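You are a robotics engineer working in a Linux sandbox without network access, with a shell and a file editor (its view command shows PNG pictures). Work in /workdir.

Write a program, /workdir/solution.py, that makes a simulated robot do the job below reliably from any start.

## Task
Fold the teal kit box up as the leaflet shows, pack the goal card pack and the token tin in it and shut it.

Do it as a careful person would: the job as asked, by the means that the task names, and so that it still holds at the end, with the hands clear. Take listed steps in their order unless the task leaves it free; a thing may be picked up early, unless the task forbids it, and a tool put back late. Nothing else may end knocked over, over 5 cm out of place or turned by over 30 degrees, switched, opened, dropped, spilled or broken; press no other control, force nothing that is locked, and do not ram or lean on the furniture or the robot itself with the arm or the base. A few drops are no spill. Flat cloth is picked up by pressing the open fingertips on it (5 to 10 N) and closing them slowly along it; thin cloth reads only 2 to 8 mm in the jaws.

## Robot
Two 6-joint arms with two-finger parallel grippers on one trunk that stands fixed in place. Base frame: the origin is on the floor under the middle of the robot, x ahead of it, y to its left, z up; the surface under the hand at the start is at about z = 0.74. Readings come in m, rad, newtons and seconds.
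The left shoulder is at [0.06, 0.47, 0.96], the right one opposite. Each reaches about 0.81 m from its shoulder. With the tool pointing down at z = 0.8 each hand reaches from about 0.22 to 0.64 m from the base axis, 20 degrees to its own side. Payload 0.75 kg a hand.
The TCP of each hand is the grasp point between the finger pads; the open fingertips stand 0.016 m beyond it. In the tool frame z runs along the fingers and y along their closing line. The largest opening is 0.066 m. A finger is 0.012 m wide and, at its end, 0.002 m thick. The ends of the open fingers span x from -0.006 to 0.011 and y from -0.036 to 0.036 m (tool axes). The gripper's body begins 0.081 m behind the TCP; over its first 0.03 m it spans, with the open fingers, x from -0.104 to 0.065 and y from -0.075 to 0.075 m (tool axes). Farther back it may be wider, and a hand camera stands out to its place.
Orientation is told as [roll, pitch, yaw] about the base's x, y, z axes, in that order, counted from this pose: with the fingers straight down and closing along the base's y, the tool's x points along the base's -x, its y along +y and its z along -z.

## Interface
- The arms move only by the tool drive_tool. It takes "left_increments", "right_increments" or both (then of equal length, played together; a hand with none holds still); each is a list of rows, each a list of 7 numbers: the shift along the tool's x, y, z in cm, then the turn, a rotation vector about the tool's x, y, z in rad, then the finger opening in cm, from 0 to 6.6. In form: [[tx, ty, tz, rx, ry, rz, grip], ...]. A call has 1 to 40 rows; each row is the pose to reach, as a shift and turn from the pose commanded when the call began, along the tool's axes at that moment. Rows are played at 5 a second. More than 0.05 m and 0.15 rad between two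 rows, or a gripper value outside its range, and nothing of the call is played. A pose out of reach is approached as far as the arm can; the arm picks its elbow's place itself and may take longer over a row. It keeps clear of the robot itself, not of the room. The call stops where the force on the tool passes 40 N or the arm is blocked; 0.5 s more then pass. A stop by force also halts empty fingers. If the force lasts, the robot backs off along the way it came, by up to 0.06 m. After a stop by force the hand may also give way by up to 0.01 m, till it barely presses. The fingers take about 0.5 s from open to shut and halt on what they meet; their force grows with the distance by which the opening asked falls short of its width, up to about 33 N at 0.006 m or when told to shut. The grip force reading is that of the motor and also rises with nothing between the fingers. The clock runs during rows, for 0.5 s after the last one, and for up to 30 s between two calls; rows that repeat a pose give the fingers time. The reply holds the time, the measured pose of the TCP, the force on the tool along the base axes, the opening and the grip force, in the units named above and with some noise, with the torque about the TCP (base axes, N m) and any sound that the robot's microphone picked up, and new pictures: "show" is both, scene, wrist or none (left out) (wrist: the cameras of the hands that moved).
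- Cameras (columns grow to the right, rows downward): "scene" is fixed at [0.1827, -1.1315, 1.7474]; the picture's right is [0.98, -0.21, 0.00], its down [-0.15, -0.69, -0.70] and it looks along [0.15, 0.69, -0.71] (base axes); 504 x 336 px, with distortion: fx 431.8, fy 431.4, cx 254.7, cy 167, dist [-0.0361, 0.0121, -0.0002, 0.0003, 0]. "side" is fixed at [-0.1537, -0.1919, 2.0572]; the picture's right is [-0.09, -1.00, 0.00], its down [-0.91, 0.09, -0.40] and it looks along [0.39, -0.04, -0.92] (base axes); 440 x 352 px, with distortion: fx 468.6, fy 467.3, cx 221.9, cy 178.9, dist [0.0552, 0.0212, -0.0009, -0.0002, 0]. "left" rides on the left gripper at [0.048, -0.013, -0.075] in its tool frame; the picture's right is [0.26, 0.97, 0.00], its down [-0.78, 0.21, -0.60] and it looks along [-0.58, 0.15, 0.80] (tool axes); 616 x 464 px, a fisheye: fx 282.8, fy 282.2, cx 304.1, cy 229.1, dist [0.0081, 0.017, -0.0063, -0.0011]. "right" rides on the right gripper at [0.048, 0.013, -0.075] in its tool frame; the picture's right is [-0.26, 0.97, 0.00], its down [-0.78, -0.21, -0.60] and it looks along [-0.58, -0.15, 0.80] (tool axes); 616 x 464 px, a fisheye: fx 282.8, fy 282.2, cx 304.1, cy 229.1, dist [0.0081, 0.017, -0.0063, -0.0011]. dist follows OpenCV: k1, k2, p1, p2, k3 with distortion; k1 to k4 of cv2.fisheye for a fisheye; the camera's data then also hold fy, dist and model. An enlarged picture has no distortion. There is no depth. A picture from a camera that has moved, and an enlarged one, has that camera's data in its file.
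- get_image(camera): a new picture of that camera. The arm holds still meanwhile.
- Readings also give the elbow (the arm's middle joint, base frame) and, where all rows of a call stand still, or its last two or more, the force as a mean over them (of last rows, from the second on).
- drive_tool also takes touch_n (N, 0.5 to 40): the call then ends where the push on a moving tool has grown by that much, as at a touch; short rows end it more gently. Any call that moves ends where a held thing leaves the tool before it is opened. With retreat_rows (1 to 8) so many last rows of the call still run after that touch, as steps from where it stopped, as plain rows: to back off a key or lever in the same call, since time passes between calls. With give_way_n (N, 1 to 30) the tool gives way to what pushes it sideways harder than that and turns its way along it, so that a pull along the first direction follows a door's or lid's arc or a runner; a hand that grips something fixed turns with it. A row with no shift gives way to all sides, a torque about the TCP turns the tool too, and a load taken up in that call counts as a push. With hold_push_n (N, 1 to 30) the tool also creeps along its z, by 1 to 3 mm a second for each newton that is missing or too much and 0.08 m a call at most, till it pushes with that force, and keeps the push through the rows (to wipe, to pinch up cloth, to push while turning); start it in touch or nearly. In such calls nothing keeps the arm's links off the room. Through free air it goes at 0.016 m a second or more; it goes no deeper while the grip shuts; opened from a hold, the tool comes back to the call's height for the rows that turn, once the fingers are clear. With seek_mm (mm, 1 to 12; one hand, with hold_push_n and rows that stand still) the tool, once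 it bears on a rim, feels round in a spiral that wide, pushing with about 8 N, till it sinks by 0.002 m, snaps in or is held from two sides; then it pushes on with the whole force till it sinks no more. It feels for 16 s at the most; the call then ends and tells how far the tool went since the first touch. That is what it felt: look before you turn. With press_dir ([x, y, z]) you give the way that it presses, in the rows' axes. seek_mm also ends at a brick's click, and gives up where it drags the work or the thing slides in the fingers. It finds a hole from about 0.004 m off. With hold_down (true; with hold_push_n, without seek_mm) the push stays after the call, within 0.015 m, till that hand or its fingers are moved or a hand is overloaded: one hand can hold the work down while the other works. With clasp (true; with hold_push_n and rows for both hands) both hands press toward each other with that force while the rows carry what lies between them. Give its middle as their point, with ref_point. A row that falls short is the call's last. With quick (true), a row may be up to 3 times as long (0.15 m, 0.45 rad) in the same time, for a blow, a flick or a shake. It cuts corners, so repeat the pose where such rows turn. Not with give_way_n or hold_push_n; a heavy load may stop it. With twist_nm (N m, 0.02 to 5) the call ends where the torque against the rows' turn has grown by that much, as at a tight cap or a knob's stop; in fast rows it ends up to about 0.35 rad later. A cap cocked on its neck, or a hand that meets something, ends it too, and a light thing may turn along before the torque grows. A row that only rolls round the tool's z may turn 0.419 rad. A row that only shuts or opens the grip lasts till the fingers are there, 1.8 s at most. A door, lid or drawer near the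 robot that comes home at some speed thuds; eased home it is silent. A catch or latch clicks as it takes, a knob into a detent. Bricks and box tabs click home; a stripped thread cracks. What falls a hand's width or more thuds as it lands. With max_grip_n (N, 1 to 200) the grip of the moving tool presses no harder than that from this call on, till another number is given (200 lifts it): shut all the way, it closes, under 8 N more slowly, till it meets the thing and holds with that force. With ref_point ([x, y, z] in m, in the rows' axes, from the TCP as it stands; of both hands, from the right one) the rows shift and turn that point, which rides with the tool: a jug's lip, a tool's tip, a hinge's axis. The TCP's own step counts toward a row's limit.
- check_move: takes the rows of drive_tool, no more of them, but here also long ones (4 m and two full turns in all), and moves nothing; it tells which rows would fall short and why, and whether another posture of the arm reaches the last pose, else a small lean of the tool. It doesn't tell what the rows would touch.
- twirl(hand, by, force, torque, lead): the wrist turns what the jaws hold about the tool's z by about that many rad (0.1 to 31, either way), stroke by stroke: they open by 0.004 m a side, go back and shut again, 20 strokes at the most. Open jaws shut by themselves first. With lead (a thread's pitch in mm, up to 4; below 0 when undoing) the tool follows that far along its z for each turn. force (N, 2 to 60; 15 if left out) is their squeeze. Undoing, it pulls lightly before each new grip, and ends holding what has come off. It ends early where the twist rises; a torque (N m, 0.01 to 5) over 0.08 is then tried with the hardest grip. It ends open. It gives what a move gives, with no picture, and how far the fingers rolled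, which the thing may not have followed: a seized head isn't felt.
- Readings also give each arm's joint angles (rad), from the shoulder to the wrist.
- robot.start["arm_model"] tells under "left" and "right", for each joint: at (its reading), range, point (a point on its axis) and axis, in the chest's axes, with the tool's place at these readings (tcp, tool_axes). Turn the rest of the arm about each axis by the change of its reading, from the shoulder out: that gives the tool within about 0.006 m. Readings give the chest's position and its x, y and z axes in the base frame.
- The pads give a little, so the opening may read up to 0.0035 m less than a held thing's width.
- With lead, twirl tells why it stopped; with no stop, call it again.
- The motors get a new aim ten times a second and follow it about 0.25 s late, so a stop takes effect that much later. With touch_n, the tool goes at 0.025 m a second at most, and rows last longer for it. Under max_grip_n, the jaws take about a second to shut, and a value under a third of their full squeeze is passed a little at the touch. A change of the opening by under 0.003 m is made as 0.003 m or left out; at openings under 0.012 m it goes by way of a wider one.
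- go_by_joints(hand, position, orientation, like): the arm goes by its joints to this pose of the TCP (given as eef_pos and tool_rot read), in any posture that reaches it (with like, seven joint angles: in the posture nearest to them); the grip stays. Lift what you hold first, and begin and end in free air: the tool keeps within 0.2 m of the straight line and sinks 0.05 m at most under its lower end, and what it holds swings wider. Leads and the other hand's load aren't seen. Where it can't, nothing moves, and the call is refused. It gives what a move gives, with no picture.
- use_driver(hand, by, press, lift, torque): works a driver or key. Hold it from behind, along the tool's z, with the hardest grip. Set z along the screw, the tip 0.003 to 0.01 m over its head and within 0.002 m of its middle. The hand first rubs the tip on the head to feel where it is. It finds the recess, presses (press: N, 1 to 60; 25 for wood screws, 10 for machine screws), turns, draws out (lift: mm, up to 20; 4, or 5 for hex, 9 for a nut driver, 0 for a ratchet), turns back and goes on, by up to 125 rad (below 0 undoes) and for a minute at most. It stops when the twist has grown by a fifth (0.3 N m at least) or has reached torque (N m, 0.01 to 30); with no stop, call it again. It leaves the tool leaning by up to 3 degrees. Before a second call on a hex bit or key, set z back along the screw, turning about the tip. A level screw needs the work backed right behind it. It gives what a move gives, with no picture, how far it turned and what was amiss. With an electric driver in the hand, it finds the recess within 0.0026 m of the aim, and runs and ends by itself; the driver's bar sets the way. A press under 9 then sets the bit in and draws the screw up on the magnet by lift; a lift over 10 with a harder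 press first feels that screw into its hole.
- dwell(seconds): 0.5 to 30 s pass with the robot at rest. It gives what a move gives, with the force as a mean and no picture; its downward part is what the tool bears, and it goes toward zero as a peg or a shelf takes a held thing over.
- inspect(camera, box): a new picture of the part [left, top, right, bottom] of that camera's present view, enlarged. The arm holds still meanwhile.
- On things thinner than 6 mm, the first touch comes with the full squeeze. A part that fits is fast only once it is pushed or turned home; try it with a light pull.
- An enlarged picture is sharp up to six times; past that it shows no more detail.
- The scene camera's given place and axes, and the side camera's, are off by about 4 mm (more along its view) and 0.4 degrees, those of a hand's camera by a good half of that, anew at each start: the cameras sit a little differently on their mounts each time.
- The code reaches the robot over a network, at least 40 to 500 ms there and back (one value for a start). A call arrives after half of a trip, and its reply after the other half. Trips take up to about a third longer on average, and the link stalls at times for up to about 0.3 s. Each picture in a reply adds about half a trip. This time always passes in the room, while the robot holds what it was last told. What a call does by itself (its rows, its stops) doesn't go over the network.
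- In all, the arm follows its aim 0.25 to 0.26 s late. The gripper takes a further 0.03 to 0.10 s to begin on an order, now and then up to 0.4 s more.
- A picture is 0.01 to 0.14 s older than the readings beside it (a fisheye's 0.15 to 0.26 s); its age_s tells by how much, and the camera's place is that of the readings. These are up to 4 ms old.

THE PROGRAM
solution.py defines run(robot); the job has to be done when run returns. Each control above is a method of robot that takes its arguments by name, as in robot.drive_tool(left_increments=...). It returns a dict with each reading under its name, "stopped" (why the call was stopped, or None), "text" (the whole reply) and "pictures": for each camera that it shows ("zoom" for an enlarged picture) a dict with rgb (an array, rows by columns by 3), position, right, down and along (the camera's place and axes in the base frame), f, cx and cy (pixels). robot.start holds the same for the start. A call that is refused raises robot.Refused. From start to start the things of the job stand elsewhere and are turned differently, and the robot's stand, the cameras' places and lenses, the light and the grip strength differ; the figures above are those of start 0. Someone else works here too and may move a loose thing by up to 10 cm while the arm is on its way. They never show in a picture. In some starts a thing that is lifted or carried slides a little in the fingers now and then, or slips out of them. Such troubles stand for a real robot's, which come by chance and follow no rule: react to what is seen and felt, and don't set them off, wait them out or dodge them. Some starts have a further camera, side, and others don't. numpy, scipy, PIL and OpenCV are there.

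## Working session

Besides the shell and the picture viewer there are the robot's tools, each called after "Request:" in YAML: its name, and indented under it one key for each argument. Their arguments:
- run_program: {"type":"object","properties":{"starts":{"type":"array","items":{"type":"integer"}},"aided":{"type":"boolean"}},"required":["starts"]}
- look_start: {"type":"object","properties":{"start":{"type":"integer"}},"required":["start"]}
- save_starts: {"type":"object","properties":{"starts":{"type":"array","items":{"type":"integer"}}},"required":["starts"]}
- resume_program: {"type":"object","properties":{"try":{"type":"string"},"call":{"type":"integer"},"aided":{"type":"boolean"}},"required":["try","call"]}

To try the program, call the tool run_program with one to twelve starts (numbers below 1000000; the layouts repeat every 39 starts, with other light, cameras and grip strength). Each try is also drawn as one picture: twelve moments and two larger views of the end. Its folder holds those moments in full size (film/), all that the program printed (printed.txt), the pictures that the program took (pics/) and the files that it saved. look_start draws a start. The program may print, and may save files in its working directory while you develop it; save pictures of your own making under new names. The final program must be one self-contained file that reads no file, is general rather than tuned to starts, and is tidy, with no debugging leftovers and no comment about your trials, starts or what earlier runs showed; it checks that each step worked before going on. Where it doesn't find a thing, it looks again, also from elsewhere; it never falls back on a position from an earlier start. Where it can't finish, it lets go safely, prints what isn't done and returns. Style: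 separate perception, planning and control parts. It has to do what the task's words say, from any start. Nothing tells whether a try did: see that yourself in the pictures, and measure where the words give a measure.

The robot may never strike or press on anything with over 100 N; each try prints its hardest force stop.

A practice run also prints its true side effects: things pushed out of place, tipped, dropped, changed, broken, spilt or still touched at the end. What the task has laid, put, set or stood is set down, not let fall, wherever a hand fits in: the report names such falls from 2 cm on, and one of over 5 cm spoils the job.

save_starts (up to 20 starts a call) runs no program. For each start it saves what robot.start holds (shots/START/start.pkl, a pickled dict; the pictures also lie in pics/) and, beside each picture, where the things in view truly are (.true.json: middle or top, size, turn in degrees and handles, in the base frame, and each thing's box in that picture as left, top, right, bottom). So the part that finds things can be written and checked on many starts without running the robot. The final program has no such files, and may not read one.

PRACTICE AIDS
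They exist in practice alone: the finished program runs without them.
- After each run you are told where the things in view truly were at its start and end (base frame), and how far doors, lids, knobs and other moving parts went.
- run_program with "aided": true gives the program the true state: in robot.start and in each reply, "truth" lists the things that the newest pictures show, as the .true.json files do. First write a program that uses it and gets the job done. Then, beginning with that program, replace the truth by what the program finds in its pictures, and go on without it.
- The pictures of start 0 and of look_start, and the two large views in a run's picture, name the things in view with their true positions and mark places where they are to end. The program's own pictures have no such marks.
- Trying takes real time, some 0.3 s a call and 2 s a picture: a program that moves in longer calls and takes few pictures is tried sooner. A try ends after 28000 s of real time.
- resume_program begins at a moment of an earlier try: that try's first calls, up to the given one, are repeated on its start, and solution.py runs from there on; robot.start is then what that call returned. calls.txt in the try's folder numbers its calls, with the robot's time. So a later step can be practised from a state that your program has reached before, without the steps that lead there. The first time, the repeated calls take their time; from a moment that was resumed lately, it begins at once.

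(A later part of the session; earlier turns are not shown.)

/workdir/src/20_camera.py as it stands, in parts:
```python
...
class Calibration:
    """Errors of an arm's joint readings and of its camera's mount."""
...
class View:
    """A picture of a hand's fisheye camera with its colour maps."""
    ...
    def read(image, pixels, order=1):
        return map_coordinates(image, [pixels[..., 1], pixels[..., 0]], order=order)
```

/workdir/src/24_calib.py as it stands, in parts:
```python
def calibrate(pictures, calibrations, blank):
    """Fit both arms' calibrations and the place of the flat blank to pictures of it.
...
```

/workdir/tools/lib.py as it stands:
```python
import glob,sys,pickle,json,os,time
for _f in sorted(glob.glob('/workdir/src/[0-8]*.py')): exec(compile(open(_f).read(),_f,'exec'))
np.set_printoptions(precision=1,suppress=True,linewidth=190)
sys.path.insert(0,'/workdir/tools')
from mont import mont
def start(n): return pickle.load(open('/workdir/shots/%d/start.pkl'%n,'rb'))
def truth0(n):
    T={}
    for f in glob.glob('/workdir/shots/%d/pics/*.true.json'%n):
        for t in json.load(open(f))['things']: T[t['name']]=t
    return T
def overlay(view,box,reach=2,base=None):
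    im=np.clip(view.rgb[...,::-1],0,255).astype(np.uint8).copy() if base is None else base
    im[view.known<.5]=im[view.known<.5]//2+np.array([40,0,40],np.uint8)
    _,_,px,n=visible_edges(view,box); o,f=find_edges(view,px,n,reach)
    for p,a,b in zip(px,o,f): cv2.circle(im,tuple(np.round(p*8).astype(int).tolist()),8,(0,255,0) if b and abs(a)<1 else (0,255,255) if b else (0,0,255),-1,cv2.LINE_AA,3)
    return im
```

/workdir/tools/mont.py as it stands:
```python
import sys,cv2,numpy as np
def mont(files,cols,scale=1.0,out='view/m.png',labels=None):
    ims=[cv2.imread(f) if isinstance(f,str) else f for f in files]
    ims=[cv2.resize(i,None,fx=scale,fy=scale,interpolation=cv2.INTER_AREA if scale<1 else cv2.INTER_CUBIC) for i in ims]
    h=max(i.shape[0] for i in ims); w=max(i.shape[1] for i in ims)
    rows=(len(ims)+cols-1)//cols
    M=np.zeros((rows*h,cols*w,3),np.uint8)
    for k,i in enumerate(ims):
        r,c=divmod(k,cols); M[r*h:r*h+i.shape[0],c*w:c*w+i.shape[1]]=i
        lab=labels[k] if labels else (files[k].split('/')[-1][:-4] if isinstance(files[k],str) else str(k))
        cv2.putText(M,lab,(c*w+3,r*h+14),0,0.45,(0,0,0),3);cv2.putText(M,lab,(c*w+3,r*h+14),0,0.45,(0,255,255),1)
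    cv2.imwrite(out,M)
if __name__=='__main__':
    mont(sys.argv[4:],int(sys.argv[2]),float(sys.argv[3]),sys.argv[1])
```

Request:
run_program:
  starts: [0,2,5,6,9,12,15,16,18]
  aided: true

```text
start 0: the program ran to its end; ended at 35 s after 11 calls; force stops 0; side effects: none; picture: runs/047_start0/film.png
truly, at the start (base frame, m): teal kit box middle [0.326, -0.105, 0.741], turned -3.0 degrees; goal card pack middle [0.554, -0.119, 0.749], turned -78.0 degrees; teal kit box inside top [0.326, -0.103, 0.743], turned -3.0 degrees; token tin middle [0.527, 0.025, 0.749], turned -111.0 degrees; teal kit box inner wall middle [0.319, -0.247, 0.741], turned to 0.0 degrees (shut 90.0, open 0.0); teal kit box wall top middle [0.32, -0.223, 0.741], turned to -0.0 degrees (shut 90.0, open 0.0); teal kit box front wall middle [0.321, -0.198, 0.741], turned to -0.0 degrees (shut 90.0, open 0.0); teal kit box right front ear middle [0.426, -0.206, 0.741], turned to -0.0 degrees (shut 90.0, open 0.0); teal kit box lid middle [0.336, 0.076, 0.741], turned to 0.0 degrees (shut 90.0, open 0.0); teal kit box back wall middle [0.331, -0.012, 0.741], turned to -0.0 degrees (shut 90.0, open 0.0); teal kit box left front ear middle [0.216, -0.194, 0.741], turned to -0.0 degrees (shut 90.0, open 0.0); teal kit box right lid wing middle [0.432, 0.074, 0.741], turned to 0.0 degrees (shut 90.0, open 0.0); box leaflet middle [0.529, -0.475, 0.873], turned -90.0 degrees; teal kit box right back ear middle [0.436, -0.018, 0.741], turned to 0.0 degrees (shut 90.0, open 0.0); teal kit box lid flap middle [0.34, 0.159, 0.741], turned to 0.0 degrees (shut 90.0, open 0.0); teal kit box left lid wing middle [0.241, 0.084, 0.741], turned to 0.0 degrees (shut 90.0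, open 0.0)
truly, at the end (base frame, m): teal kit box middle [0.326, -0.105, 0.741], turned -3.0 degrees; goal card pack middle [0.554, -0.119, 0.749], turned -78.0 degrees; teal kit box inside top [0.326, -0.103, 0.743], turned -3.0 degrees; token tin middle [0.527, 0.025, 0.749], turned -111.0 degrees; teal kit box wall top middle [0.32, -0.223, 0.741], turned to -0.0 degrees (shut 90.0, open 0.0); teal kit box front wall middle [0.321, -0.198, 0.741], turned to -0.0 degrees (shut 90.0, open 0.0); teal kit box lid middle [0.336, 0.076, 0.741], turned to 0.0 degrees (shut 90.0, open 0.0); teal kit box inner wall middle [0.319, -0.247, 0.741], turned to 0.0 degrees (shut 90.0, open 0.0); teal kit box back wall middle [0.331, -0.012, 0.741], turned to -0.0 degrees (shut 90.0, open 0.0); teal kit box right front ear middle [0.426, -0.206, 0.741], turned to -0.0 degrees (shut 90.0, open 0.0); teal kit box right lid wing middle [0.432, 0.074, 0.741], turned to 0.0 degrees (shut 90.0, open 0.0); teal kit box left lid wing middle [0.241, 0.084, 0.741], turned to 0.0 degrees (shut 90.0, open 0.0); teal kit box lid flap middle [0.34, 0.159, 0.741], turned to 0.0 degrees (shut 90.0, open 0.0); teal kit box right back ear middle [0.436, -0.018, 0.741], turned to 0.0 degrees (shut 90.0, open 0.0); teal kit box left front ear middle [0.216, -0.194, 0.741], turned to -0.0 degrees (shut 90.0, open 0.0); teal kit box left back ear middle [0.226, -0.007, 0.741], turned to 0.0 degrees (shut 90.0, open 0.0)
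truly, parts that move: teal kit box inner wall turns from 90 (shut) to 0 (open) degrees: 0 at the start, 0 to 0 on the way, 0 at the end; teal kit box wall top turns from 90 (shut) to 0 (open) degrees: -0 at the start, -0 to -0 on the way, -0 at the end; teal kit box front wall turns from 90 (shut) to 0 (open) degrees: -0 at the start, -0 to -0 on the way, -0 at the end; teal kit box right front ear turns from 90 (shut) to 0 (open) degrees: -0 at the start, -0 to -0 on the way, -0 at the end; teal kit box lid turns from 90 (shut) to 0 (open) degrees: 0 at the start, 0 to 0 on the way, 0 at the end; teal kit box back wall turns from 90 (shut) to 0 (open) degrees: -0 at the start, -0 to -0 on the way, -0 at the end; teal kit box left front ear turns from 90 (shut) to 0 (open) degrees: -0 at the start, -0 to -0 on the way, -0 at the end; teal kit box right lid wing turns from 90 (shut) to 0 (open) degrees: 0 at the start, 0 to 0 on the way, 0 at the end

start 2: the program ran to its end; ended at 40 s after 11 calls; force stops 0; side effects: none; picture: runs/047_start2/film.png
truly, at the start (base frame, m): teal kit box middle [0.32, 0.034, 0.741], turned -37.0 degrees; goal card pack middle [0.571, -0.126, 0.749], turned -87.0 degrees; teal kit box inside top [0.321, 0.035, 0.743], turned -37.0 degrees; token tin middle [0.547, -0.004, 0.749], turned -156.0 degrees; teal kit box right front ear middle [0.346, -0.106, 0.741], turned to -0.0 degrees (shut 90.0, open 0.0); teal kit box right side middle [0.404, -0.03, 0.741], turned to 0.0 degrees (shut 90.0, open 0.0); teal kit box front wall middle [0.263, -0.041, 0.741], turned to -0.0 degrees (shut 90.0, open 0.0); teal kit box wall top middle [0.248, -0.06, 0.741], turned to -0.0 degrees (shut 90.0, open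 0.0); teal kit box inner wall middle [0.234, -0.08, 0.741], turned to 0.0 degrees (shut 90.0, open 0.0); teal kit box back wall middle [0.376, 0.108, 0.741], turned to -0.0 degrees (shut 90.0, open 0.0); teal kit box left back ear middle [0.291, 0.171, 0.741], turned to 0.0 degrees (shut 90.0, open 0.0); teal kit box right back ear middle [0.459, 0.044, 0.741], turned to 0.0 degrees (shut 90.0, open 0.0); teal kit box left side middle [0.235, 0.098, 0.741], turned to 0.0 degrees (shut 90.0, open 0.0); teal kit box lid middle [0.429, 0.179, 0.741], turned to -0.0 degrees (shut 90.0, open 0.0); teal kit box left lid wing middle [0.354, 0.238, 0.741], turned to 0.0 degrees (shut 90.0, open 0.0); teal kit box right lid wing middle [0.507, 0.123, 0.741], turned to 0.0 degrees (shut 90.0, open 0.0)
truly, at the end (base frame, m): teal kit box middle [0.32, 0.034, 0.741], turned -37.0 degrees; goal card pack middle [0.571, -0.126, 0.749], turned -87.0 degrees; teal kit box inside top [0.321, 0.035, 0.743], turned -37.0 degrees; token tin middle [0.547, -0.004, 0.749], turned -156.0 degrees; teal kit box left back ear middle [0.291, 0.171, 0.741], turned to 0.0 degrees (shut 90.0, open 0.0); teal kit box right front ear middle [0.346, -0.106, 0.741], turned to -0.0 degrees (shut 90.0, open 0.0); teal kit box wall top middle [0.248, -0.06, 0.741], turned to -0.0 degrees (shut 90.0, open 0.0); teal kit box front wall middle [0.263, -0.041, 0.741], turned to -0.0 degrees (shut 90.0, open 0.0); teal kit box inner wall middle [0.234, -0.08, 0.741], turned to 0.0 degrees (shut 90.0, open 0.0); teal kit box left lid wing middle [0.354, 0.238, 0.741], turned to 0.0 degrees (shut 90.0, open 0.0); teal kit box back wall middle [0.376, 0.108, 0.741], turned to -0.0 degrees (shut 90.0,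 open 0.0); teal kit box left side middle [0.235, 0.098, 0.741], turned to 0.0 degrees (shut 90.0, open 0.0); teal kit box lid middle [0.429, 0.179, 0.741], turned to -0.0 degrees (shut 90.0, open 0.0); teal kit box right side middle [0.404, -0.03, 0.741], turned to 0.0 degrees (shut 90.0, open 0.0); teal kit box left front ear middle [0.178, 0.021, 0.741], turned to -0.0 degrees (shut 90.0, open 0.0); teal kit box lid flap middle [0.479, 0.245, 0.741], turned to 0.0 degrees (shut 90.0, open 0.0)
truly, parts that move: teal kit box right front ear turns from 90 (shut) to 0 (open) degrees: -0 at the start, -0 to -0 on the way, -0 at the end; teal kit box right side turns from 90 (shut) to 0 (open) degrees: 0 at the start, 0 to 0 on the way, 0 at the end; teal kit box front wall turns from 90 (shut) to 0 (open) degrees: -0 at the start, -0 to -0 on the way, -0 at the end; teal kit box wall top turns from 90 (shut) to 0 (open) degrees: -0 at the start, -0 to -0 on the way, -0 at the end; teal kit box inner wall turns from 90 (shut) to 0 (open) degrees: 0 at the start, 0 to 0 on the way, 0 at the end; teal kit box back wall turns from 90 (shut) to 0 (open) degrees: -0 at the start, -0 to -0 on the way, -0 at the end; teal kit box left back ear turns from 90 (shut) to 0 (open) degrees: 0 at the start, 0 to 0 on the way, 0 at the end; teal kit box right back ear turns from 90 (shut) to 0 (open) degrees: 0 at the start, 0 to 0 on the way, 0 at the end

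start 5: the program ran to its end; ended at 41 s after 11 calls; force stops 0; side effects: none; picture: runs/047_start5/film.png
truly, at the start (base frame, m): teal kit box middle [0.251, 0.018, 0.741], turned -11.0 degrees; goal card pack middle [0.485, -0.062, 0.749], turned -56.0 degrees; teal kit box inside top [0.251, 0.02, 0.743], turned -11.0 degrees; token tin middle [0.443, 0.092, 0.749], turned -137.0 degrees; teal kit box right lid wing middle [0.38, 0.18, 0.741], turned to 0.0 degrees (shut 90.0, open 0.0); teal kit box lid middle [0.285, 0.196, 0.741], turned to -0.0 degrees (shut 90.0, open 0.0); teal kit box lid flap middle [0.301, 0.278, 0.741], turned to 0.0 degrees (shut 90.0, open 0.0); teal kit box right back ear middle [0.372, 0.089, 0.741], turned to 0.0 degrees (shut 90.0, open 0.0); teal kit box back wall middle [0.268, 0.109, 0.741], turned to -0.0 degrees (shut 90.0, open 0.0); teal kit box left lid wing middle [0.192, 0.217, 0.741], turned to 0.0 degrees (shut 90.0, open 0.0); teal kit box front wall middle [0.233, -0.074, 0.741], turned to -0.0 degrees (shut 90.0, open 0.0); teal kit box wall top middle [0.228, -0.098, 0.741], turned to -0.0 degrees (shut 90.0, open 0.0); teal kit box inner wall middle [0.223, -0.122, 0.741], turned to 0.0 degrees (shut 90.0, open 0.0); teal kit box right front ear middle [0.336, -0.096, 0.741], turned to -0.0 degrees (shut 90.0, open 0.0); teal kit box left back ear middle [0.165, 0.129, 0.741], turned to 0.0 degrees (shut 90.0, open 0.0); teal kit box right side middle [0.354, -0.002, 0.741], turned to 0.0 degrees (shut 90.0, open 0.0)
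truly, at the end (base frame, m): teal kit box middle [0.251, 0.018, 0.741], turned -11.0 degrees; goal card pack middle [0.485, -0.062, 0.749], turned -56.0 degrees; teal kit box inside top [0.251, 0.02, 0.743], turned -11.0 degrees; token tin middle [0.443, 0.092, 0.749], turned -137.0 degrees; teal kit box lid middle [0.285, 0.196, 0.741], turned to -0.0 degrees (shut 90.0, open 0.0); teal kit box back wall middle [0.268, 0.109, 0.741], turned to -0.0 degrees (shut 90.0, open 0.0); teal kit box right front ear middle [0.336, -0.096, 0.741], turned to -0.0 degrees (shut 90.0, open 0.0); teal kit box wall top middle [0.228, -0.098, 0.741], turned to -0.0 degrees (shut 90.0, open 0.0); teal kit box front wall middle [0.233, -0.074, 0.741], turned to -0.0 degrees (shut 90.0, open 0.0); teal kit box inner wall middle [0.223, -0.122, 0.741], turned to 0.0 degrees (shut 90.0, open 0.0); teal kit box right lid wing middle [0.38, 0.18, 0.741], turned to 0.0 degrees (shut 90.0, open 0.0); teal kit box right back ear middle [0.372, 0.089, 0.741], turned to 0.0 degrees (shut 90.0, open 0.0); teal kit box left lid wing middle [0.192, 0.217, 0.741], turned to 0.0 degrees (shut 90.0, open 0.0); teal kit box right side middle [0.354, -0.002, 0.741], turned to 0.0 degrees (shut 90.0, open 0.0); teal kit box lid flap middle [0.301, 0.278, 0.741], turned to 0.0 degrees (shut 90.0, open 0.0); teal kit box left back ear middle [0.165, 0.129, 0.741], turned to 0.0 degrees (shut 90.0, open 0.0)
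truly, parts that move: teal kit box right lid wing turns from 90 (shut) to 0 (open) degrees: 0 at the start, 0 to 0 on the way, 0 at the end; teal kit box lid turns from 90 (shut) to 0 (open) degrees: -0 at the start, -0 to -0 on the way, -0 at the end; teal kit box lid flap turns from 90 (shut) to 0 (open) degrees: 0 at the start, 0 to 0 on the way, 0 at the end; teal kit box right back ear turns from 90 (shut) to 0 (open) degrees: 0 at the start, 0 to 0 on the way, 0 at the end; teal kit box back wall turns from 90 (shut) to 0 (open) degrees: -0 at the start, -0 to -0 on the way, -0 at the end; teal kit box left lid wing turns from 90 (shut) to 0 (open) degrees: 0 at the start, 0 to 0 on the way, 0 at the end; teal kit box front wall turns from 90 (shut) to 0 (open) degrees: -0 at the start, -0 to -0 on the way, -0 at the end; teal kit box wall top turns from 90 (shut) to 0 (open) degrees: -0 at the start, -0 to -0 on the way, -0 at the end

start 6: the program ran to its end; ended at 36 s after 11 calls; force stops 0; side effects: none; picture: runs/047_start6/film.png
truly, at the start (base frame, m): teal kit box middle [0.328, -0.173, 0.741], turned 25.0 degrees; goal card pack middle [0.624, -0.11, 0.749], turned -146.0 degrees; teal kit box inside top [0.328, -0.171, 0.743], turned 25.0 degrees; token tin middle [0.584, 0.071, 0.749], turned -53.0 degrees; teal kit box wall top middle [0.379, -0.28, 0.741], turned to -0.0 degrees (shut 90.0, open 0.0); teal kit box inner wall middle [0.389, -0.302, 0.741], turned to 0.0 degrees (shut 90.0, open 0.0); teal kit box front wall middle [0.368, -0.257, 0.741], turned to -0.0 degrees (shut 90.0, open 0.0); teal kit box left front ear middle [0.274, -0.304, 0.741], turned to -0.0 degrees (shut 90.0, open 0.0); teal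 kit box right lid wing middle [0.336, 0.034, 0.741], turned to 0.0 degrees (shut 90.0, open 0.0); teal kit box lid middle [0.251, -0.009, 0.741], turned to -0.0 degrees (shut 90.0, open 0.0); teal kit box lid flap middle [0.215, 0.066, 0.741], turned to 0.0 degrees (shut 90.0, open 0.0); teal kit box right front ear middle [0.464, -0.214, 0.741], turned to -0.0 degrees (shut 90.0, open 0.0); teal kit box left side middle [0.233, -0.218, 0.741], turned to 0.0 degrees (shut 90.0, open 0.0); teal kit box back wall middle [0.288, -0.089, 0.741], turned to -0.0 degrees (shut 90.0, open 0.0); teal kit box right back ear middle [0.384, -0.044, 0.741], turned to 0.0 degrees (shut 90.0, open 0.0); teal kit box left lid wing middle [0.163, -0.048, 0.741], turned to 0.0 degrees (shut 90.0, open 0.0)
truly, at the end (base frame, m): teal kit box middle [0.328, -0.173, 0.741], turned 25.0 degrees; goal card pack middle [0.624, -0.11, 0.749], turned -146.0 degrees; teal kit box inside top [0.328, -0.171, 0.743], turned 25.0 degrees; token tin middle [0.584, 0.071, 0.749], turned -53.0 degrees; teal kit box right lid wing middle [0.336, 0.034, 0.741], turned to 0.0 degrees (shut 90.0, open 0.0); teal kit box right back ear middle [0.384, -0.044, 0.741], turned to 0.0 degrees (shut 90.0, open 0.0); teal kit box wall top middle [0.379, -0.28, 0.741], turned to -0.0 degrees (shut 90.0, open 0.0); teal kit box front wall middle [0.368, -0.257, 0.741], turned to -0.0 degrees (shut 90.0, open 0.0); teal kit box inner wall middle [0.389, -0.302, 0.741], turned to 0.0 degrees (shut 90.0, open 0.0); teal kit box left front ear middle [0.274, -0.304, 0.741], turned to -0.0 degrees (shut 90.0, open 0.0); teal kit box lid middle [0.251, -0.009, 0.741], turned to -0.0 degrees (shut 90.0, open 0.0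); teal kit box back wall middle [0.288, -0.089, 0.741], turned to -0.0 degrees (shut 90.0, open 0.0); teal kit box left side middle [0.233, -0.218, 0.741], turned to 0.0 degrees (shut 90.0, open 0.0); teal kit box lid flap middle [0.215, 0.066, 0.741], turned to 0.0 degrees (shut 90.0, open 0.0); teal kit box right side middle [0.424, -0.128, 0.741], turned to 0.0 degrees (shut 90.0, open 0.0); teal kit box right front ear middle [0.464, -0.214, 0.741], turned to -0.0 degrees (shut 90.0, open 0.0)
truly, parts that move: teal kit box wall top turns from 90 (shut) to 0 (open) degrees: -0 at the start, -0 to -0 on the way, -0 at the end; teal kit box inner wall turns from 90 (shut) to 0 (open) degrees: 0 at the start, 0 to 0 on the way, 0 at the end; teal kit box front wall turns from 90 (shut) to 0 (open) degrees: -0 at the start, -0 to -0 on the way, -0 at the end; teal kit box left front ear turns from 90 (shut) to 0 (open) degrees: -0 at the start, -0 to -0 on the way, -0 at the end; teal kit box right lid wing turns from 90 (shut) to 0 (open) degrees: 0 at the start, 0 to 0 on the way, 0 at the end; teal kit box lid turns from 90 (shut) to 0 (open) degrees: -0 at the start, -0 to -0 on the way, -0 at the end; teal kit box lid flap turns from 90 (shut) to 0 (open) degrees: 0 at the start, 0 to 0 on the way, 0 at the end; teal kit box right front ear turns from 90 (shut) to 0 (open) degrees: -0 at the start, -0 to -0 on the way, -0 at the end

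start 9: the program crashed; ended at 0 s after 1 calls; force stops 0; side effects: none; picture: runs/047_start9/film.png
truly, at the start (base frame, m): teal kit box middle [0.279, 0.116, 0.741], turned 17.0 degrees; goal card pack middle [0.518, 0.02, 0.749], turned -123.0 degrees; teal kit box inside top [0.278, 0.118, 0.743], turned 17.0 degrees; token tin middle [0.437, 0.2, 0.749], turned -169.0 degrees; teal kit box inner wall middle [0.319, -0.02, 0.741], turned to -0.0 degrees (shut 90.0, open 0.0); teal kit box wall top middle [0.312, 0.003, 0.741], turned to -0.0 degrees (shut 90.0, open 0.0); teal kit box front wall middle [0.305, 0.027, 0.741], turned to -0.0 degrees (shut 90.0, open 0.0); teal kit box right front ear middle [0.407, 0.055, 0.741], turned to -0.0 degrees (shut 90.0, open 0.0); teal kit box left front ear middle [0.205, -0.005, 0.741], turned to -0.0 degrees (shut 90.0, open 0.0); teal kit box right side middle [0.38, 0.146, 0.741], turned to 0.0 degrees (shut 90.0, open 0.0); teal kit box left side middle [0.177, 0.086, 0.741], turned to 0.0 degrees (shut 90.0, open 0.0); teal kit box back wall middle [0.252, 0.206, 0.741], turned to -0.0 degrees (shut 90.0, open 0.0); teal kit box right back ear middle [0.353, 0.235, 0.741], turned to 0.0 degrees (shut 90.0, open 0.0); teal kit box right lid wing middle [0.318, 0.32, 0.741], turned to 0.0 degrees (shut 90.0, open 0.0); teal kit box left back ear middle [0.151, 0.175, 0.741], turned to 0.0 degrees (shut 90.0, open 0.0); teal kit box lid middle [0.227, 0.29, 0.741], turned to -0.0 degrees (shut 90.0, open 0.0)
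truly, at the end (base frame, m): teal kit box middle [0.279, 0.116, 0.741], turned 17.0 degrees; goal card pack middle [0.518, 0.02, 0.749], turned -123.0 degrees; teal kit box inside top [0.278, 0.118, 0.743], turned 17.0 degrees; token tin middle [0.437, 0.2, 0.749], turned -169.0 degrees; teal kit box inner wall middle [0.319, -0.02, 0.741], turned to -0.0 degrees (shut 90.0, open 0.0); teal kit box wall top middle [0.312, 0.003, 0.741], turned to -0.0 degrees (shut 90.0, open 0.0); teal kit box front wall middle [0.305, 0.027, 0.741], turned to -0.0 degrees (shut 90.0, open 0.0); teal kit box right front ear middle [0.407, 0.055, 0.741], turned to -0.0 degrees (shut 90.0, open 0.0); teal kit box left front ear middle [0.205, -0.005, 0.741], turned to -0.0 degrees (shut 90.0, open 0.0); teal kit box right side middle [0.38, 0.146, 0.741], turned to 0.0 degrees (shut 90.0, open 0.0); teal kit box left side middle [0.177, 0.086, 0.741], turned to 0.0 degrees (shut 90.0, open 0.0); teal kit box back wall middle [0.252, 0.206, 0.741], turned to -0.0 degrees (shut 90.0, open 0.0); teal kit box right back ear middle [0.353, 0.235, 0.741], turned to 0.0 degrees (shut 90.0, open 0.0); teal kit box right lid wing middle [0.318, 0.32, 0.741], turned to 0.0 degrees (shut 90.0, open 0.0); teal kit box left back ear middle [0.151, 0.175, 0.741], turned to 0.0 degrees (shut 90.0, open 0.0); teal kit box lid middle [0.227, 0.29, 0.741], turned to -0.0 degrees (shut 90.0, open 0.0)
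truly, parts that move: teal kit box inner wall turns from 90 (shut) to 0 (open) degrees: -0 at the start, -0 to -0 on the way, -0 at the end; teal kit box wall top turns from 90 (shut) to 0 (open) degrees: -0 at the start, -0 to -0 on the way, -0 at the end; teal kit box front wall turns from 90 (shut) to 0 (open) degrees: -0 at the start, -0 to -0 on the way, -0 at the end; teal kit box right front ear turns from 90 (shut) to 0 (open) degrees: -0 at the start, -0 to -0 on the way, -0 at the end; teal kit box left front ear turns from 90 (shut) to 0 (open) degrees: -0 at the start, -0 to -0 on the way, -0 at the end; teal kit box right side turns from 90 (shut) to 0 (open) degrees: 0 at the start, 0 to 0 on the way, 0 at the end; teal kit box left side turns from 90 (shut) to 0 (open) degrees: 0 at the start, 0 to 0 on the way, 0 at the end; teal kit box back wall turns from 90 (shut) to 0 (open) degrees: -0 at the start, -0 to -0 on the way, -0 at the end
Traceback (most recent call last):
  File "solution.py", line 11, in run
    for h in HANDS: H.reset(h,ready(h,c)+vec(0,0,TABLE+16),attitude())
                    ~~~~~~~^^^^^^^^^^^^^^^^^^^^^^^^^^^^^^^^^^^^^^^^^^^
  File "/workdir/src/50_control.py", line 66, in reset
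    self.reply = self.robot.go_by_joints(
                 ~~~~~~~~~~~~~~~~~~~~~~~^
Refused: it found no way there; nothing moved

start 12: the program ran to its end; ended at 37 s after 11 calls; force stops 0; side effects: none; picture: runs/047_start12/film.png
truly, at the start (base frame, m): teal kit box middle [0.435, 0.003, 0.741], turned 23.0 degrees; goal card pack middle [0.624, 0.149, 0.749], turned -155.0 degrees; teal kit box inside top [0.434, 0.005, 0.743], turned 23.0 degrees; token tin middle [0.62, -0.099, 0.749], turned -45.0 degrees; teal kit box right lid wing middle [0.45, 0.21, 0.741], turned to 0.0 degrees (shut 90.0, open 0.0); teal kit box lid flap middle [0.33, 0.246, 0.741], turned to 0.0 degrees (shut 90.0, open 0.0); teal kit box lid middle [0.363, 0.169, 0.741], turned to -0.0 degrees (shut 90.0, open 0.0); teal kit box right back ear middle [0.495, 0.13, 0.741], turned to 0.0 degrees (shut 90.0, open 0.0); teal kit box back wall middle [0.398, 0.089, 0.741], turned to -0.0 degrees (shut 90.0, open 0.0); teal kit box left lid wing middle [0.274, 0.134, 0.741], turned to 0.0 degrees (shut 90.0, open 0.0); teal kit box right side middle [0.532, 0.045, 0.741], turned to 0.0 degrees (shut 90.0, open 0.0); teal kit box left back ear middle [0.301, 0.046, 0.741], turned to 0.0 degrees (shut 90.0, open 0.0); red wedge middle [0.335, -0.879, 0.757], turned 90.0 degrees; hub disc middle [0.45, -0.85, 0.745], turned -90.0 degrees; teal kit box left side middle [0.338, -0.039, 0.741], turned to 0.0 degrees (shut 90.0, open 0.0); wheel leaflet middle [0.629, -0.865, 0.873], turned -90.0 degrees
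truly, at the end (base frame, m): teal kit box middle [0.435, 0.003, 0.741], turned 23.0 degrees; goal card pack middle [0.624, 0.149, 0.749], turned -155.0 degrees; teal kit box inside top [0.434, 0.005, 0.743], turned 23.0 degrees; token tin middle [0.62, -0.099, 0.749], turned -45.0 degrees; teal kit box left front ear middle [0.376, -0.126, 0.741], turned to -0.0 degrees (shut 90.0, open 0.0); teal kit box lid middle [0.363, 0.169, 0.741], turned to -0.0 degrees (shut 90.0, open 0.0); teal kit box back wall middle [0.398, 0.089, 0.741], turned to -0.0 degrees (shut 90.0, open 0.0); teal kit box right lid wing middle [0.45, 0.21, 0.741], turned to 0.0 degrees (shut 90.0, open 0.0); teal kit box wall top middle [0.482, -0.106, 0.741], turned to -0.0 degrees (shut 90.0, open 0.0); teal kit box front wall middle [0.472, -0.083, 0.741], turned to -0.0 degrees (shut 90.0, open 0.0); teal kit box inner wall middle [0.491, -0.128, 0.741], turned to 0.0 degrees (shut 90.0, open 0.0); teal kit box right back ear middle [0.495, 0.13, 0.741], turned to 0.0 degrees (shut 90.0, open 0.0); teal kit box left side middle [0.338, -0.039, 0.741], turned to 0.0 degrees (shut 90.0, open 0.0); teal kit box lid flap middle [0.33, 0.246, 0.741], turned to 0.0 degrees (shut 90.0, open 0.0); teal kit box left lid wing middle [0.274, 0.134, 0.741], turned to 0.0 degrees (shut 90.0, open 0.0); teal kit box left back ear middle [0.301, 0.046, 0.741], turned to 0.0 degrees (shut 90.0, open 0.0)
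truly, parts that move: teal kit box right lid wing turns from 90 (shut) to 0 (open) degrees: 0 at the start, 0 to 0 on the way, 0 at the end; teal kit box lid flap turns from 90 (shut) to 0 (open) degrees: 0 at the start, 0 to 0 on the way, 0 at the end; teal kit box lid turns from 90 (shut) to 0 (open) degrees: -0 at the start, -0 to -0 on the way, -0 at the end; teal kit box right back ear turns from 90 (shut) to 0 (open) degrees: 0 at the start, 0 to 0 on the way, 0 at the end; teal kit box back wall turns from 90 (shut) to 0 (open) degrees: -0 at the start, -0 to -0 on the way, -0 at the end; teal kit box left lid wing turns from 90 (shut) to 0 (open) degrees: 0 at the start, 0 to 0 on the way, 0 at the end; teal kit box right side turns from 90 (shut) to 0 (open) degrees: 0 at the start, 0 to 0 on the way, 0 at the end; teal kit box left back ear turns from 90 (shut) to 0 (open) degrees: 0 at the start, 0 to 0 on the way, 0 at the end

start 15: the program ran to its end; ended at 35 s after 11 calls; force stops 0; side effects: none; picture: runs/047_start15/film.png
truly, at the start (base frame, m): teal kit box middle [0.303, -0.032, 0.741], turned 12.0 degrees; goal card pack middle [0.526, -0.07, 0.749], turned 84.0 degrees; teal kit box inside top [0.303, -0.03, 0.743], turned 12.0 degrees; token tin middle [0.477, 0.193, 0.749], turned 107.0 degrees; teal kit box right lid wing middle [0.36, 0.168, 0.741], turned to 0.0 degrees (shut 90.0, open 0.0); teal kit box front wall middle [0.322, -0.123, 0.741], turned to -0.0 degrees (shut 90.0, open 0.0); teal kit box wall top middle [0.327, -0.148, 0.741], turned to -0.0 degrees (shut 90.0, open 0.0); teal kit box inner wall middle [0.332, -0.172, 0.741], turned to 0.0 degrees (shut 90.0, open 0.0); teal kit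 box lid middle [0.267, 0.146, 0.741], turned to 0.0 degrees (shut 90.0, open 0.0); teal kit box right back ear middle [0.388, 0.08, 0.741], turned to 0.0 degrees (shut 90.0, open 0.0); teal kit box lid flap middle [0.25, 0.228, 0.741], turned to 0.0 degrees (shut 90.0, open 0.0); teal kit box left front ear middle [0.219, -0.146, 0.741], turned to -0.0 degrees (shut 90.0, open 0.0); teal kit box right front ear middle [0.426, -0.104, 0.741], turned to -0.0 degrees (shut 90.0, open 0.0); teal kit box back wall middle [0.285, 0.06, 0.741], turned to -0.0 degrees (shut 90.0, open 0.0); teal kit box left side middle [0.2, -0.053, 0.741], turned to 0.0 degrees (shut 90.0, open 0.0); teal kit box right side middle [0.407, -0.011, 0.741], turned to 0.0 degrees (shut 90.0, open 0.0)
truly, at the end (base frame, m): teal kit box middle [0.303, -0.032, 0.741], turned 12.0 degrees; goal card pack middle [0.526, -0.07, 0.749], turned 84.0 degrees; teal kit box inside top [0.303, -0.03, 0.743], turned 12.0 degrees; token tin middle [0.477, 0.193, 0.749], turned 107.0 degrees; teal kit box wall top middle [0.327, -0.148, 0.741], turned to -0.0 degrees (shut 90.0, open 0.0); teal kit box front wall middle [0.322, -0.123, 0.741], turned to -0.0 degrees (shut 90.0, open 0.0); teal kit box inner wall middle [0.332, -0.172, 0.741], turned to 0.0 degrees (shut 90.0, open 0.0); teal kit box lid middle [0.267, 0.146, 0.741], turned to 0.0 degrees (shut 90.0, open 0.0); teal kit box back wall middle [0.285, 0.06, 0.741], turned to -0.0 degrees (shut 90.0, open 0.0); teal kit box left front ear middle [0.219, -0.146, 0.741], turned to -0.0 degrees (shut 90.0, open 0.0); teal kit box right lid wing middle [0.36, 0.168, 0.741], turned to 0.0 degrees (shut 90.0, open 0.0); teal kit box right back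 ear middle [0.388, 0.08, 0.741], turned to 0.0 degrees (shut 90.0, open 0.0); teal kit box lid flap middle [0.25, 0.228, 0.741], turned to 0.0 degrees (shut 90.0, open 0.0); teal kit box left lid wing middle [0.173, 0.129, 0.741], turned to 0.0 degrees (shut 90.0, open 0.0); teal kit box right front ear middle [0.426, -0.104, 0.741], turned to -0.0 degrees (shut 90.0, open 0.0); teal kit box left side middle [0.2, -0.053, 0.741], turned to 0.0 degrees (shut 90.0, open 0.0)
truly, parts that move: teal kit box right lid wing turns from 90 (shut) to 0 (open) degrees: 0 at the start, 0 to 0 on the way, 0 at the end; teal kit box front wall turns from 90 (shut) to 0 (open) degrees: -0 at the start, -0 to -0 on the way, -0 at the end; teal kit box wall top turns from 90 (shut) to 0 (open) degrees: -0 at the start, -0 to -0 on the way, -0 at the end; teal kit box inner wall turns from 90 (shut) to 0 (open) degrees: 0 at the start, 0 to 0 on the way, 0 at the end; teal kit box lid turns from 90 (shut) to 0 (open) degrees: 0 at the start, 0 to 0 on the way, 0 at the end; teal kit box right back ear turns from 90 (shut) to 0 (open) degrees: 0 at the start, 0 to 0 on the way, 0 at the end; teal kit box lid flap turns from 90 (shut) to 0 (open) degrees: 0 at the start, 0 to 0 on the way, 0 at the end; teal kit box left front ear turns from 90 (shut) to 0 (open) degrees: -0 at the start, -0 to -0 on the way, -0 at the end

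start 16: the program ran to its end; ended at 42 s after 11 calls; force stops 0; side effects: none; picture: runs/047_start16/film.png
truly, at the start (base frame, m): teal kit box middle [0.263, -0.002, 0.741], turned 32.0 degrees; goal card pack middle [0.485, 0.02, 0.749], turned -40.0 degrees; teal kit box inside top [0.263, -0.001, 0.743], turned 32.0 degrees; token tin middle [0.48, 0.189, 0.749], turned 50.0 degrees; teal kit box front wall middle [0.313, -0.081, 0.741], turned to -0.0 degrees (shut 90.0, open 0.0); teal kit box wall top middle [0.327, -0.102, 0.741], turned to -0.0 degrees (shut 90.0, open 0.0); teal kit box inner wall middle [0.34, -0.122, 0.741], turned to 0.0 degrees (shut 90.0, open 0.0); teal kit box right front ear middle [0.404, -0.026, 0.741], turned to -0.0 degrees (shut 90.0, open 0.0); teal kit box right side middle [0.353, 0.055, 0.741], turned to 0.0 degrees (shut 90.0, open 0.0); teal kit box left front ear middle [0.225, -0.139, 0.741], turned to -0.0 degrees (shut 90.0, open 0.0); teal kit box left side middle [0.174, -0.059, 0.741], turned to 0.0 degrees (shut 90.0, open 0.0); teal kit box back wall middle [0.213, 0.077, 0.741], turned to -0.0 degrees (shut 90.0, open 0.0); teal kit box right back ear middle [0.303, 0.133, 0.741], turned to 0.0 degrees (shut 90.0, open 0.0); teal kit box right lid wing middle [0.246, 0.205, 0.741], turned to 0.0 degrees (shut 90.0, open 0.0); box leaflet middle [0.477, -0.369, 0.873], turned -92.0 degrees; teal kit box lid middle [0.166, 0.151, 0.741], turned to -0.0 degrees (shut 90.0, open 0.0)
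truly, at the end (base frame, m): teal kit box middle [0.263, -0.002, 0.741], turned 32.0 degrees; goal card pack middle [0.485, 0.02, 0.749], turned -40.0 degrees; teal kit box inside top [0.263, -0.001, 0.743], turned 32.0 degrees; token tin middle [0.48, 0.189, 0.749], turned 50.0 degrees; teal kit box front wall middle [0.313, -0.081, 0.741], turned to -0.0 degrees (shut 90.0, open 0.0); teal kit box wall top middle [0.327, -0.102, 0.741], turned to -0.0 degrees (shut 90.0, open 0.0); teal kit box right back ear middle [0.303, 0.133, 0.741], turned to 0.0 degrees (shut 90.0, open 0.0); teal kit box inner wall middle [0.34, -0.122, 0.741], turned to 0.0 degrees (shut 90.0, open 0.0); teal kit box right lid wing middle [0.246, 0.205, 0.741], turned to 0.0 degrees (shut 90.0, open 0.0); teal kit box left front ear middle [0.225, -0.139, 0.741], turned to -0.0 degrees (shut 90.0, open 0.0); teal kit box back wall middle [0.213, 0.077, 0.741], turned to -0.0 degrees (shut 90.0, open 0.0); teal kit box left side middle [0.174, -0.059, 0.741], turned to 0.0 degrees (shut 90.0, open 0.0); teal kit box right front ear middle [0.404, -0.026, 0.741], turned to -0.0 degrees (shut 90.0, open 0.0); teal kit box lid middle [0.166, 0.151, 0.741], turned to -0.0 degrees (shut 90.0, open 0.0); teal kit box right side middle [0.353, 0.055, 0.741], turned to 0.0 degrees (shut 90.0, open 0.0); teal kit box lid flap middle [0.122, 0.222, 0.741], turned to 0.0 degrees (shut 90.0, open 0.0)
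truly, parts that move: teal kit box front wall turns from 90 (shut) to 0 (open) degrees: -0 at the start, -0 to -0 on the way, -0 at the end; teal kit box wall top turns from 90 (shut) to 0 (open) degrees: -0 at the start, -0 to -0 on the way, -0 at the end; teal kit box inner wall turns from 90 (shut) to 0 (open) degrees: 0 at the start, 0 to 0 on the way, 0 at the end; teal kit box right front ear turns from 90 (shut) to 0 (open) degrees: -0 at the start, -0 to -0 on the way, -0 at the end; teal kit box right side turns from 90 (shut) to 0 (open) degrees: 0 at the start, 0 to 0 on the way, 0 at the end; teal kit box left front ear turns from 90 (shut) to 0 (open) degrees: -0 at the start, -0 to -0 on the way, -0 at the end; teal kit box left side turns from 90 (shut) to 0 (open) degrees: 0 at the start, 0 to 0 on the way, 0 at the end; teal kit box back wall turns from 90 (shut) to 0 (open) degrees: -0 at the start, -0 to -0 on the way, -0 at the end

start 18: the program ran to its end; ended at 37 s after 11 calls; force stops 0; side effects: none; picture: runs/047_start18/film.png
truly, at the start (base frame, m): teal kit box middle [0.33, -0.159, 0.741], turned 16.0 degrees; goal card pack middle [0.601, -0.222, 0.749], turned -164.0 degrees; teal kit box inside top [0.329, -0.157, 0.743], turned 16.0 degrees; token tin middle [0.567, -0.105, 0.749], turned 20.0 degrees; teal kit box right lid wing middle [0.371, 0.044, 0.741], turned to 0.0 degrees (shut 90.0, open 0.0); teal kit box right back ear middle [0.405, -0.041, 0.741], turned to 0.0 degrees (shut 90.0, open 0.0); teal kit box lid middle [0.28, 0.015, 0.741], turned to -0.0 degrees (shut 90.0, open 0.0); teal kit box back wall middle [0.304, -0.069, 0.741], turned to -0.0 degrees (shut 90.0, open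 0.0); teal kit box lid flap middle [0.256, 0.095, 0.741], turned to 0.0 degrees (shut 90.0, open 0.0); teal kit box right side middle [0.431, -0.13, 0.741], turned to 0.0 degrees (shut 90.0, open 0.0); teal kit box left lid wing middle [0.187, -0.009, 0.741], turned to 0.0 degrees (shut 90.0, open 0.0); teal kit box left back ear middle [0.203, -0.099, 0.741], turned to 0.0 degrees (shut 90.0, open 0.0); teal kit box inner wall middle [0.369, -0.296, 0.741], turned to 0.0 degrees (shut 90.0, open 0.0); teal kit box left side middle [0.228, -0.188, 0.741], turned to 0.0 degrees (shut 90.0, open 0.0); teal kit box wall top middle [0.363, -0.273, 0.741], turned to -0.0 degrees (shut 90.0, open 0.0); teal kit box front wall middle [0.356, -0.249, 0.741], turned to -0.0 degrees (shut 90.0, open 0.0)
truly, at the end (base frame, m): teal kit box middle [0.33, -0.159, 0.741], turned 16.0 degrees; goal card pack middle [0.601, -0.222, 0.749], turned -164.0 degrees; teal kit box inside top [0.329, -0.157, 0.743], turned 16.0 degrees; token tin middle [0.567, -0.105, 0.749], turned 20.0 degrees; teal kit box front wall middle [0.356, -0.249, 0.741], turned to -0.0 degrees (shut 90.0, open 0.0); teal kit box wall top middle [0.363, -0.273, 0.741], turned to -0.0 degrees (shut 90.0, open 0.0); teal kit box lid middle [0.28, 0.015, 0.741], turned to -0.0 degrees (shut 90.0, open 0.0); teal kit box inner wall middle [0.369, -0.296, 0.741], turned to 0.0 degrees (shut 90.0, open 0.0); teal kit box left front ear middle [0.255, -0.28, 0.741], turned to -0.0 degrees (shut 90.0, open 0.0); teal kit box back wall middle [0.304, -0.069, 0.741], turned to -0.0 degrees (shut 90.0, open 0.0); teal kit box right lid wing middle [0.371, 0.044, 0.741], turned to 0.0 degrees (shut 90.0, open 0.0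); teal kit box right back ear middle [0.405, -0.041, 0.741], turned to 0.0 degrees (shut 90.0, open 0.0); teal kit box left side middle [0.228, -0.188, 0.741], turned to 0.0 degrees (shut 90.0, open 0.0); teal kit box lid flap middle [0.256, 0.095, 0.741], turned to 0.0 degrees (shut 90.0, open 0.0); teal kit box left lid wing middle [0.187, -0.009, 0.741], turned to 0.0 degrees (shut 90.0, open 0.0); teal kit box right front ear middle [0.458, -0.221, 0.741], turned to -0.0 degrees (shut 90.0, open 0.0)
truly, parts that move: teal kit box right lid wing turns from 90 (shut) to 0 (open) degrees: 0 at the start, 0 to 0 on the way, 0 at the end; teal kit box right back ear turns from 90 (shut) to 0 (open) degrees: 0 at the start, 0 to 0 on the way, 0 at the end; teal kit box lid turns from 90 (shut) to 0 (open) degrees: -0 at the start, -0 to -0 on the way, -0 at the end; teal kit box back wall turns from 90 (shut) to 0 (open) degrees: -0 at the start, -0 to -0 on the way, -0 at the end; teal kit box lid flap turns from 90 (shut) to 0 (open) degrees: 0 at the start, 0 to 0 on the way, 0 at the end; teal kit box right side turns from 90 (shut) to 0 (open) degrees: 0 at the start, 0 to 0 on the way, 0 at the end; teal kit box left lid wing turns from 90 (shut) to 0 (open) degrees: 0 at the start, 0 to 0 on the way, 0 at the end; teal kit box left back ear turns from 90 (shut) to 0 (open) degrees: 0 at the start, 0 to 0 on the way, 0 at the end
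```

```bash
cd /workdir; for n in 0 2 5 6 12 15 16 18; do echo "== $n"; tail -3 runs/047_start$n/out.txt; done; for n in 2 12 16; do head -10 runs/047_start$n/out.txt | tr '\n' ' ' | sed 's/  */ /g'; echo; done
cat > /tmp/t3.py <<'E'
exec(open('/workdir/tools/lib.py').read())
n=int(sys.argv[1]); st,P,pl=pickle.load(open('runs/047_start%d/survey.pkl'%n,'rb')); cal={h:Calibration(h,st) for h in HANDS}
b,m=calibrate(P,cal,Box(pl)); ims=[overlay(View(p,cal[h]),b) for h,p in P]; mont(ims,6,.42,'view/a.png')
E
python3 /tmp/t3.py 16
```

```text
== 0
[ 322.1 -106.2   -3.2] 0.42654711472115897 2.060354232788086
[ 0.8 -0.2  0.2 -1.1  0.1 -0.2] [ 3.2  1.4 -0.5] [-0.1 -0.3 -0. ]
[ 0.7  0.7 -0.6 -1.2  1.9 -1.1] [-1.8  0.3 -0.6] [ 0.2 -0.1  0. ]
== 2
[319.8  33.9 -37.9] 0.8991780078032613 2.3812732696533203
[ 1.8  1.3 -1.2 -5.   0.2 -0.8] [ 2.8  0.7 -1.8] [-0.5  0.1  0. ]
[ 1.3  0.4 -0.4 -2.   1.4  0.4] [ 2.1  2.9 -7.9] [-0.1 -0.1 -0. ]
== 5
[251.   23.5 -10.4] 0.2829895813719987 1.840855598449707
[-0.2 -0.2  0.9 -2.   0.2 -2.4] [-0.  -0.3 -3.4] [-0.3 -0.1  0.1]
[-0.1  0.3 -0.2 -2.2 -1.8  5. ] [-0.5 -0.  -1.8] [ 0.1 -0.  -0.1]
== 6
[ 332.7 -172.6   25. ] 0.37256441188934564 1.9615070819854736
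[ 0.9  0.3  0.1 -1.5 -2.8  1.4] [-1.8  1.4 -1.1] [-0.2 -0.1 -0. ]
[ 1.8  0.1 -0.4 -4.7 -0.4  0.3] [-2.4  1.3  0.8] [-0.1 -0.1 -0. ]
== 12
[427.5   8.3  23.9] 0.43349398775118697 2.3427209854125977
[ 0.6  0.4  0.2 -3.7  2.7  0.8] [-0.   0.1  0.4] [-0.  -0.1 -0. ]
[-1.1  0.4 -0.6  1.5  1.1 -1. ] [ 0.6 -0.3 -0.4] [ 0.3 -0.2  0. ]
== 15
[307.5 -32.7  11.8] 0.4298991041852216 2.186527967453003
[-0.2  0.6 -0.7 -0.1 -0.   4.5] [-0.5  0.   2.2] [-0.3 -0.1 -0.1]
[-0.1  0.6 -0.1  0.7 -2.   1.3] [-0.1  0.4 -1.8] [ 0.3  0.1 -0. ]
== 16
[266.7  -3.4  32.5] 1.315297462518641 2.1586883068084717
[-1.5  0.2 -0.6  3.7 -0.   1.2] [ 2.6  0.  -5.9] [-0.   0.2 -0. ]
[-1.3  0.8 -0.7  4.3 -0.5  5.8] [-1.2  2.1  0.8] [ 0.   0.2 -0.1]
== 18
[ 333.7 -159.5   16.4] 0.4363635721696878 2.0319886207580566
[-1.  -0.2  0.1  2.5 -0.2  3. ] [-2.3  1.4 -2.6] [ 0.  -0.1 -0.1]
[-0.8  0.9 -1.2  2.4  0.2  2.5] [ 2.1  0.5 -1.6] [-0.  -0.3 -0.1]
[ 0.3 0.1 -0.5] [ -1. 0.3 -10.5] [306.9 19.4 -34.7] 1.0625814863102998 [-0.9 0.5 -0.2] [0.4 1.8 1.4] [ 0.1 -2.7 1.6] [ 2.2 1.1 -0. ] [-1.3 -0.4 0.1] [-0. -0.1 -0.7] [0.1 0.1 0.4] [ 0.4 -0. 0.8] [1.3 0.9 0.4] [-0.6 1.1 2.4] [ 1.5 0.5 -0.2] [ 0.5 -0.8 -0.1] [ 0.8 -0.6 1.5] [ 0.5 -0.2 1.2] [ 1.3 -1.6 -0.1] [-0.5 0.1 -0.5] 
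[-0.2 -0.2 -0.8] [0.5 0.6 0.3] [427.1 -13.7 24.1] 0.8800521512385919 [-0.6 -0.4 -0.6] [-0.8 0.8 -0.8] [ 1.9 -1.7 2.6] [2.8 2.5 3.2] [-0.8 -0.8 -1. ] [-0.5 0.7 -1. ] [0.6 0.1 0.3] [ 0.2 -0.2 0.4] [-0.3 -0.3 1.7] [0.1 0.2 0.5] [ 0.4 0.7 -1. ] [ 1.5 -0. 0.2] [ 0.6 -1.1 1.2] [0.1 0.1 0.9] [-0.7 0. -0.3] [ 0.1 0.6 -1.1] 
[-0.2 0.5 -6.6] [ 0.4 1.1 -7.5] [263.7 13.7 25.8] 0.8265971316818774 [-0.3 -1.7 1.7] [-1.2 0.3 1.1] [ 1.9 -1.9 3.1] [0.7 2.1 0.2] [-0.3 -0.6 -0.3] [-0.6 0.1 -0.2] [0.6 0.4 1.3] [ 1.3 -0.3 -0.1] [-1.3 -0.1 0.6] [-0.9 0.3 1.2] [ 1.1 -0.6 0.4] [ 1.1 0. -0.4] [ 1.8 -0.7 2.1] [-0. 0.4 1.1] [ 0.5 -1.1 -0.5] [-0.1 1.5 0.4] 
```

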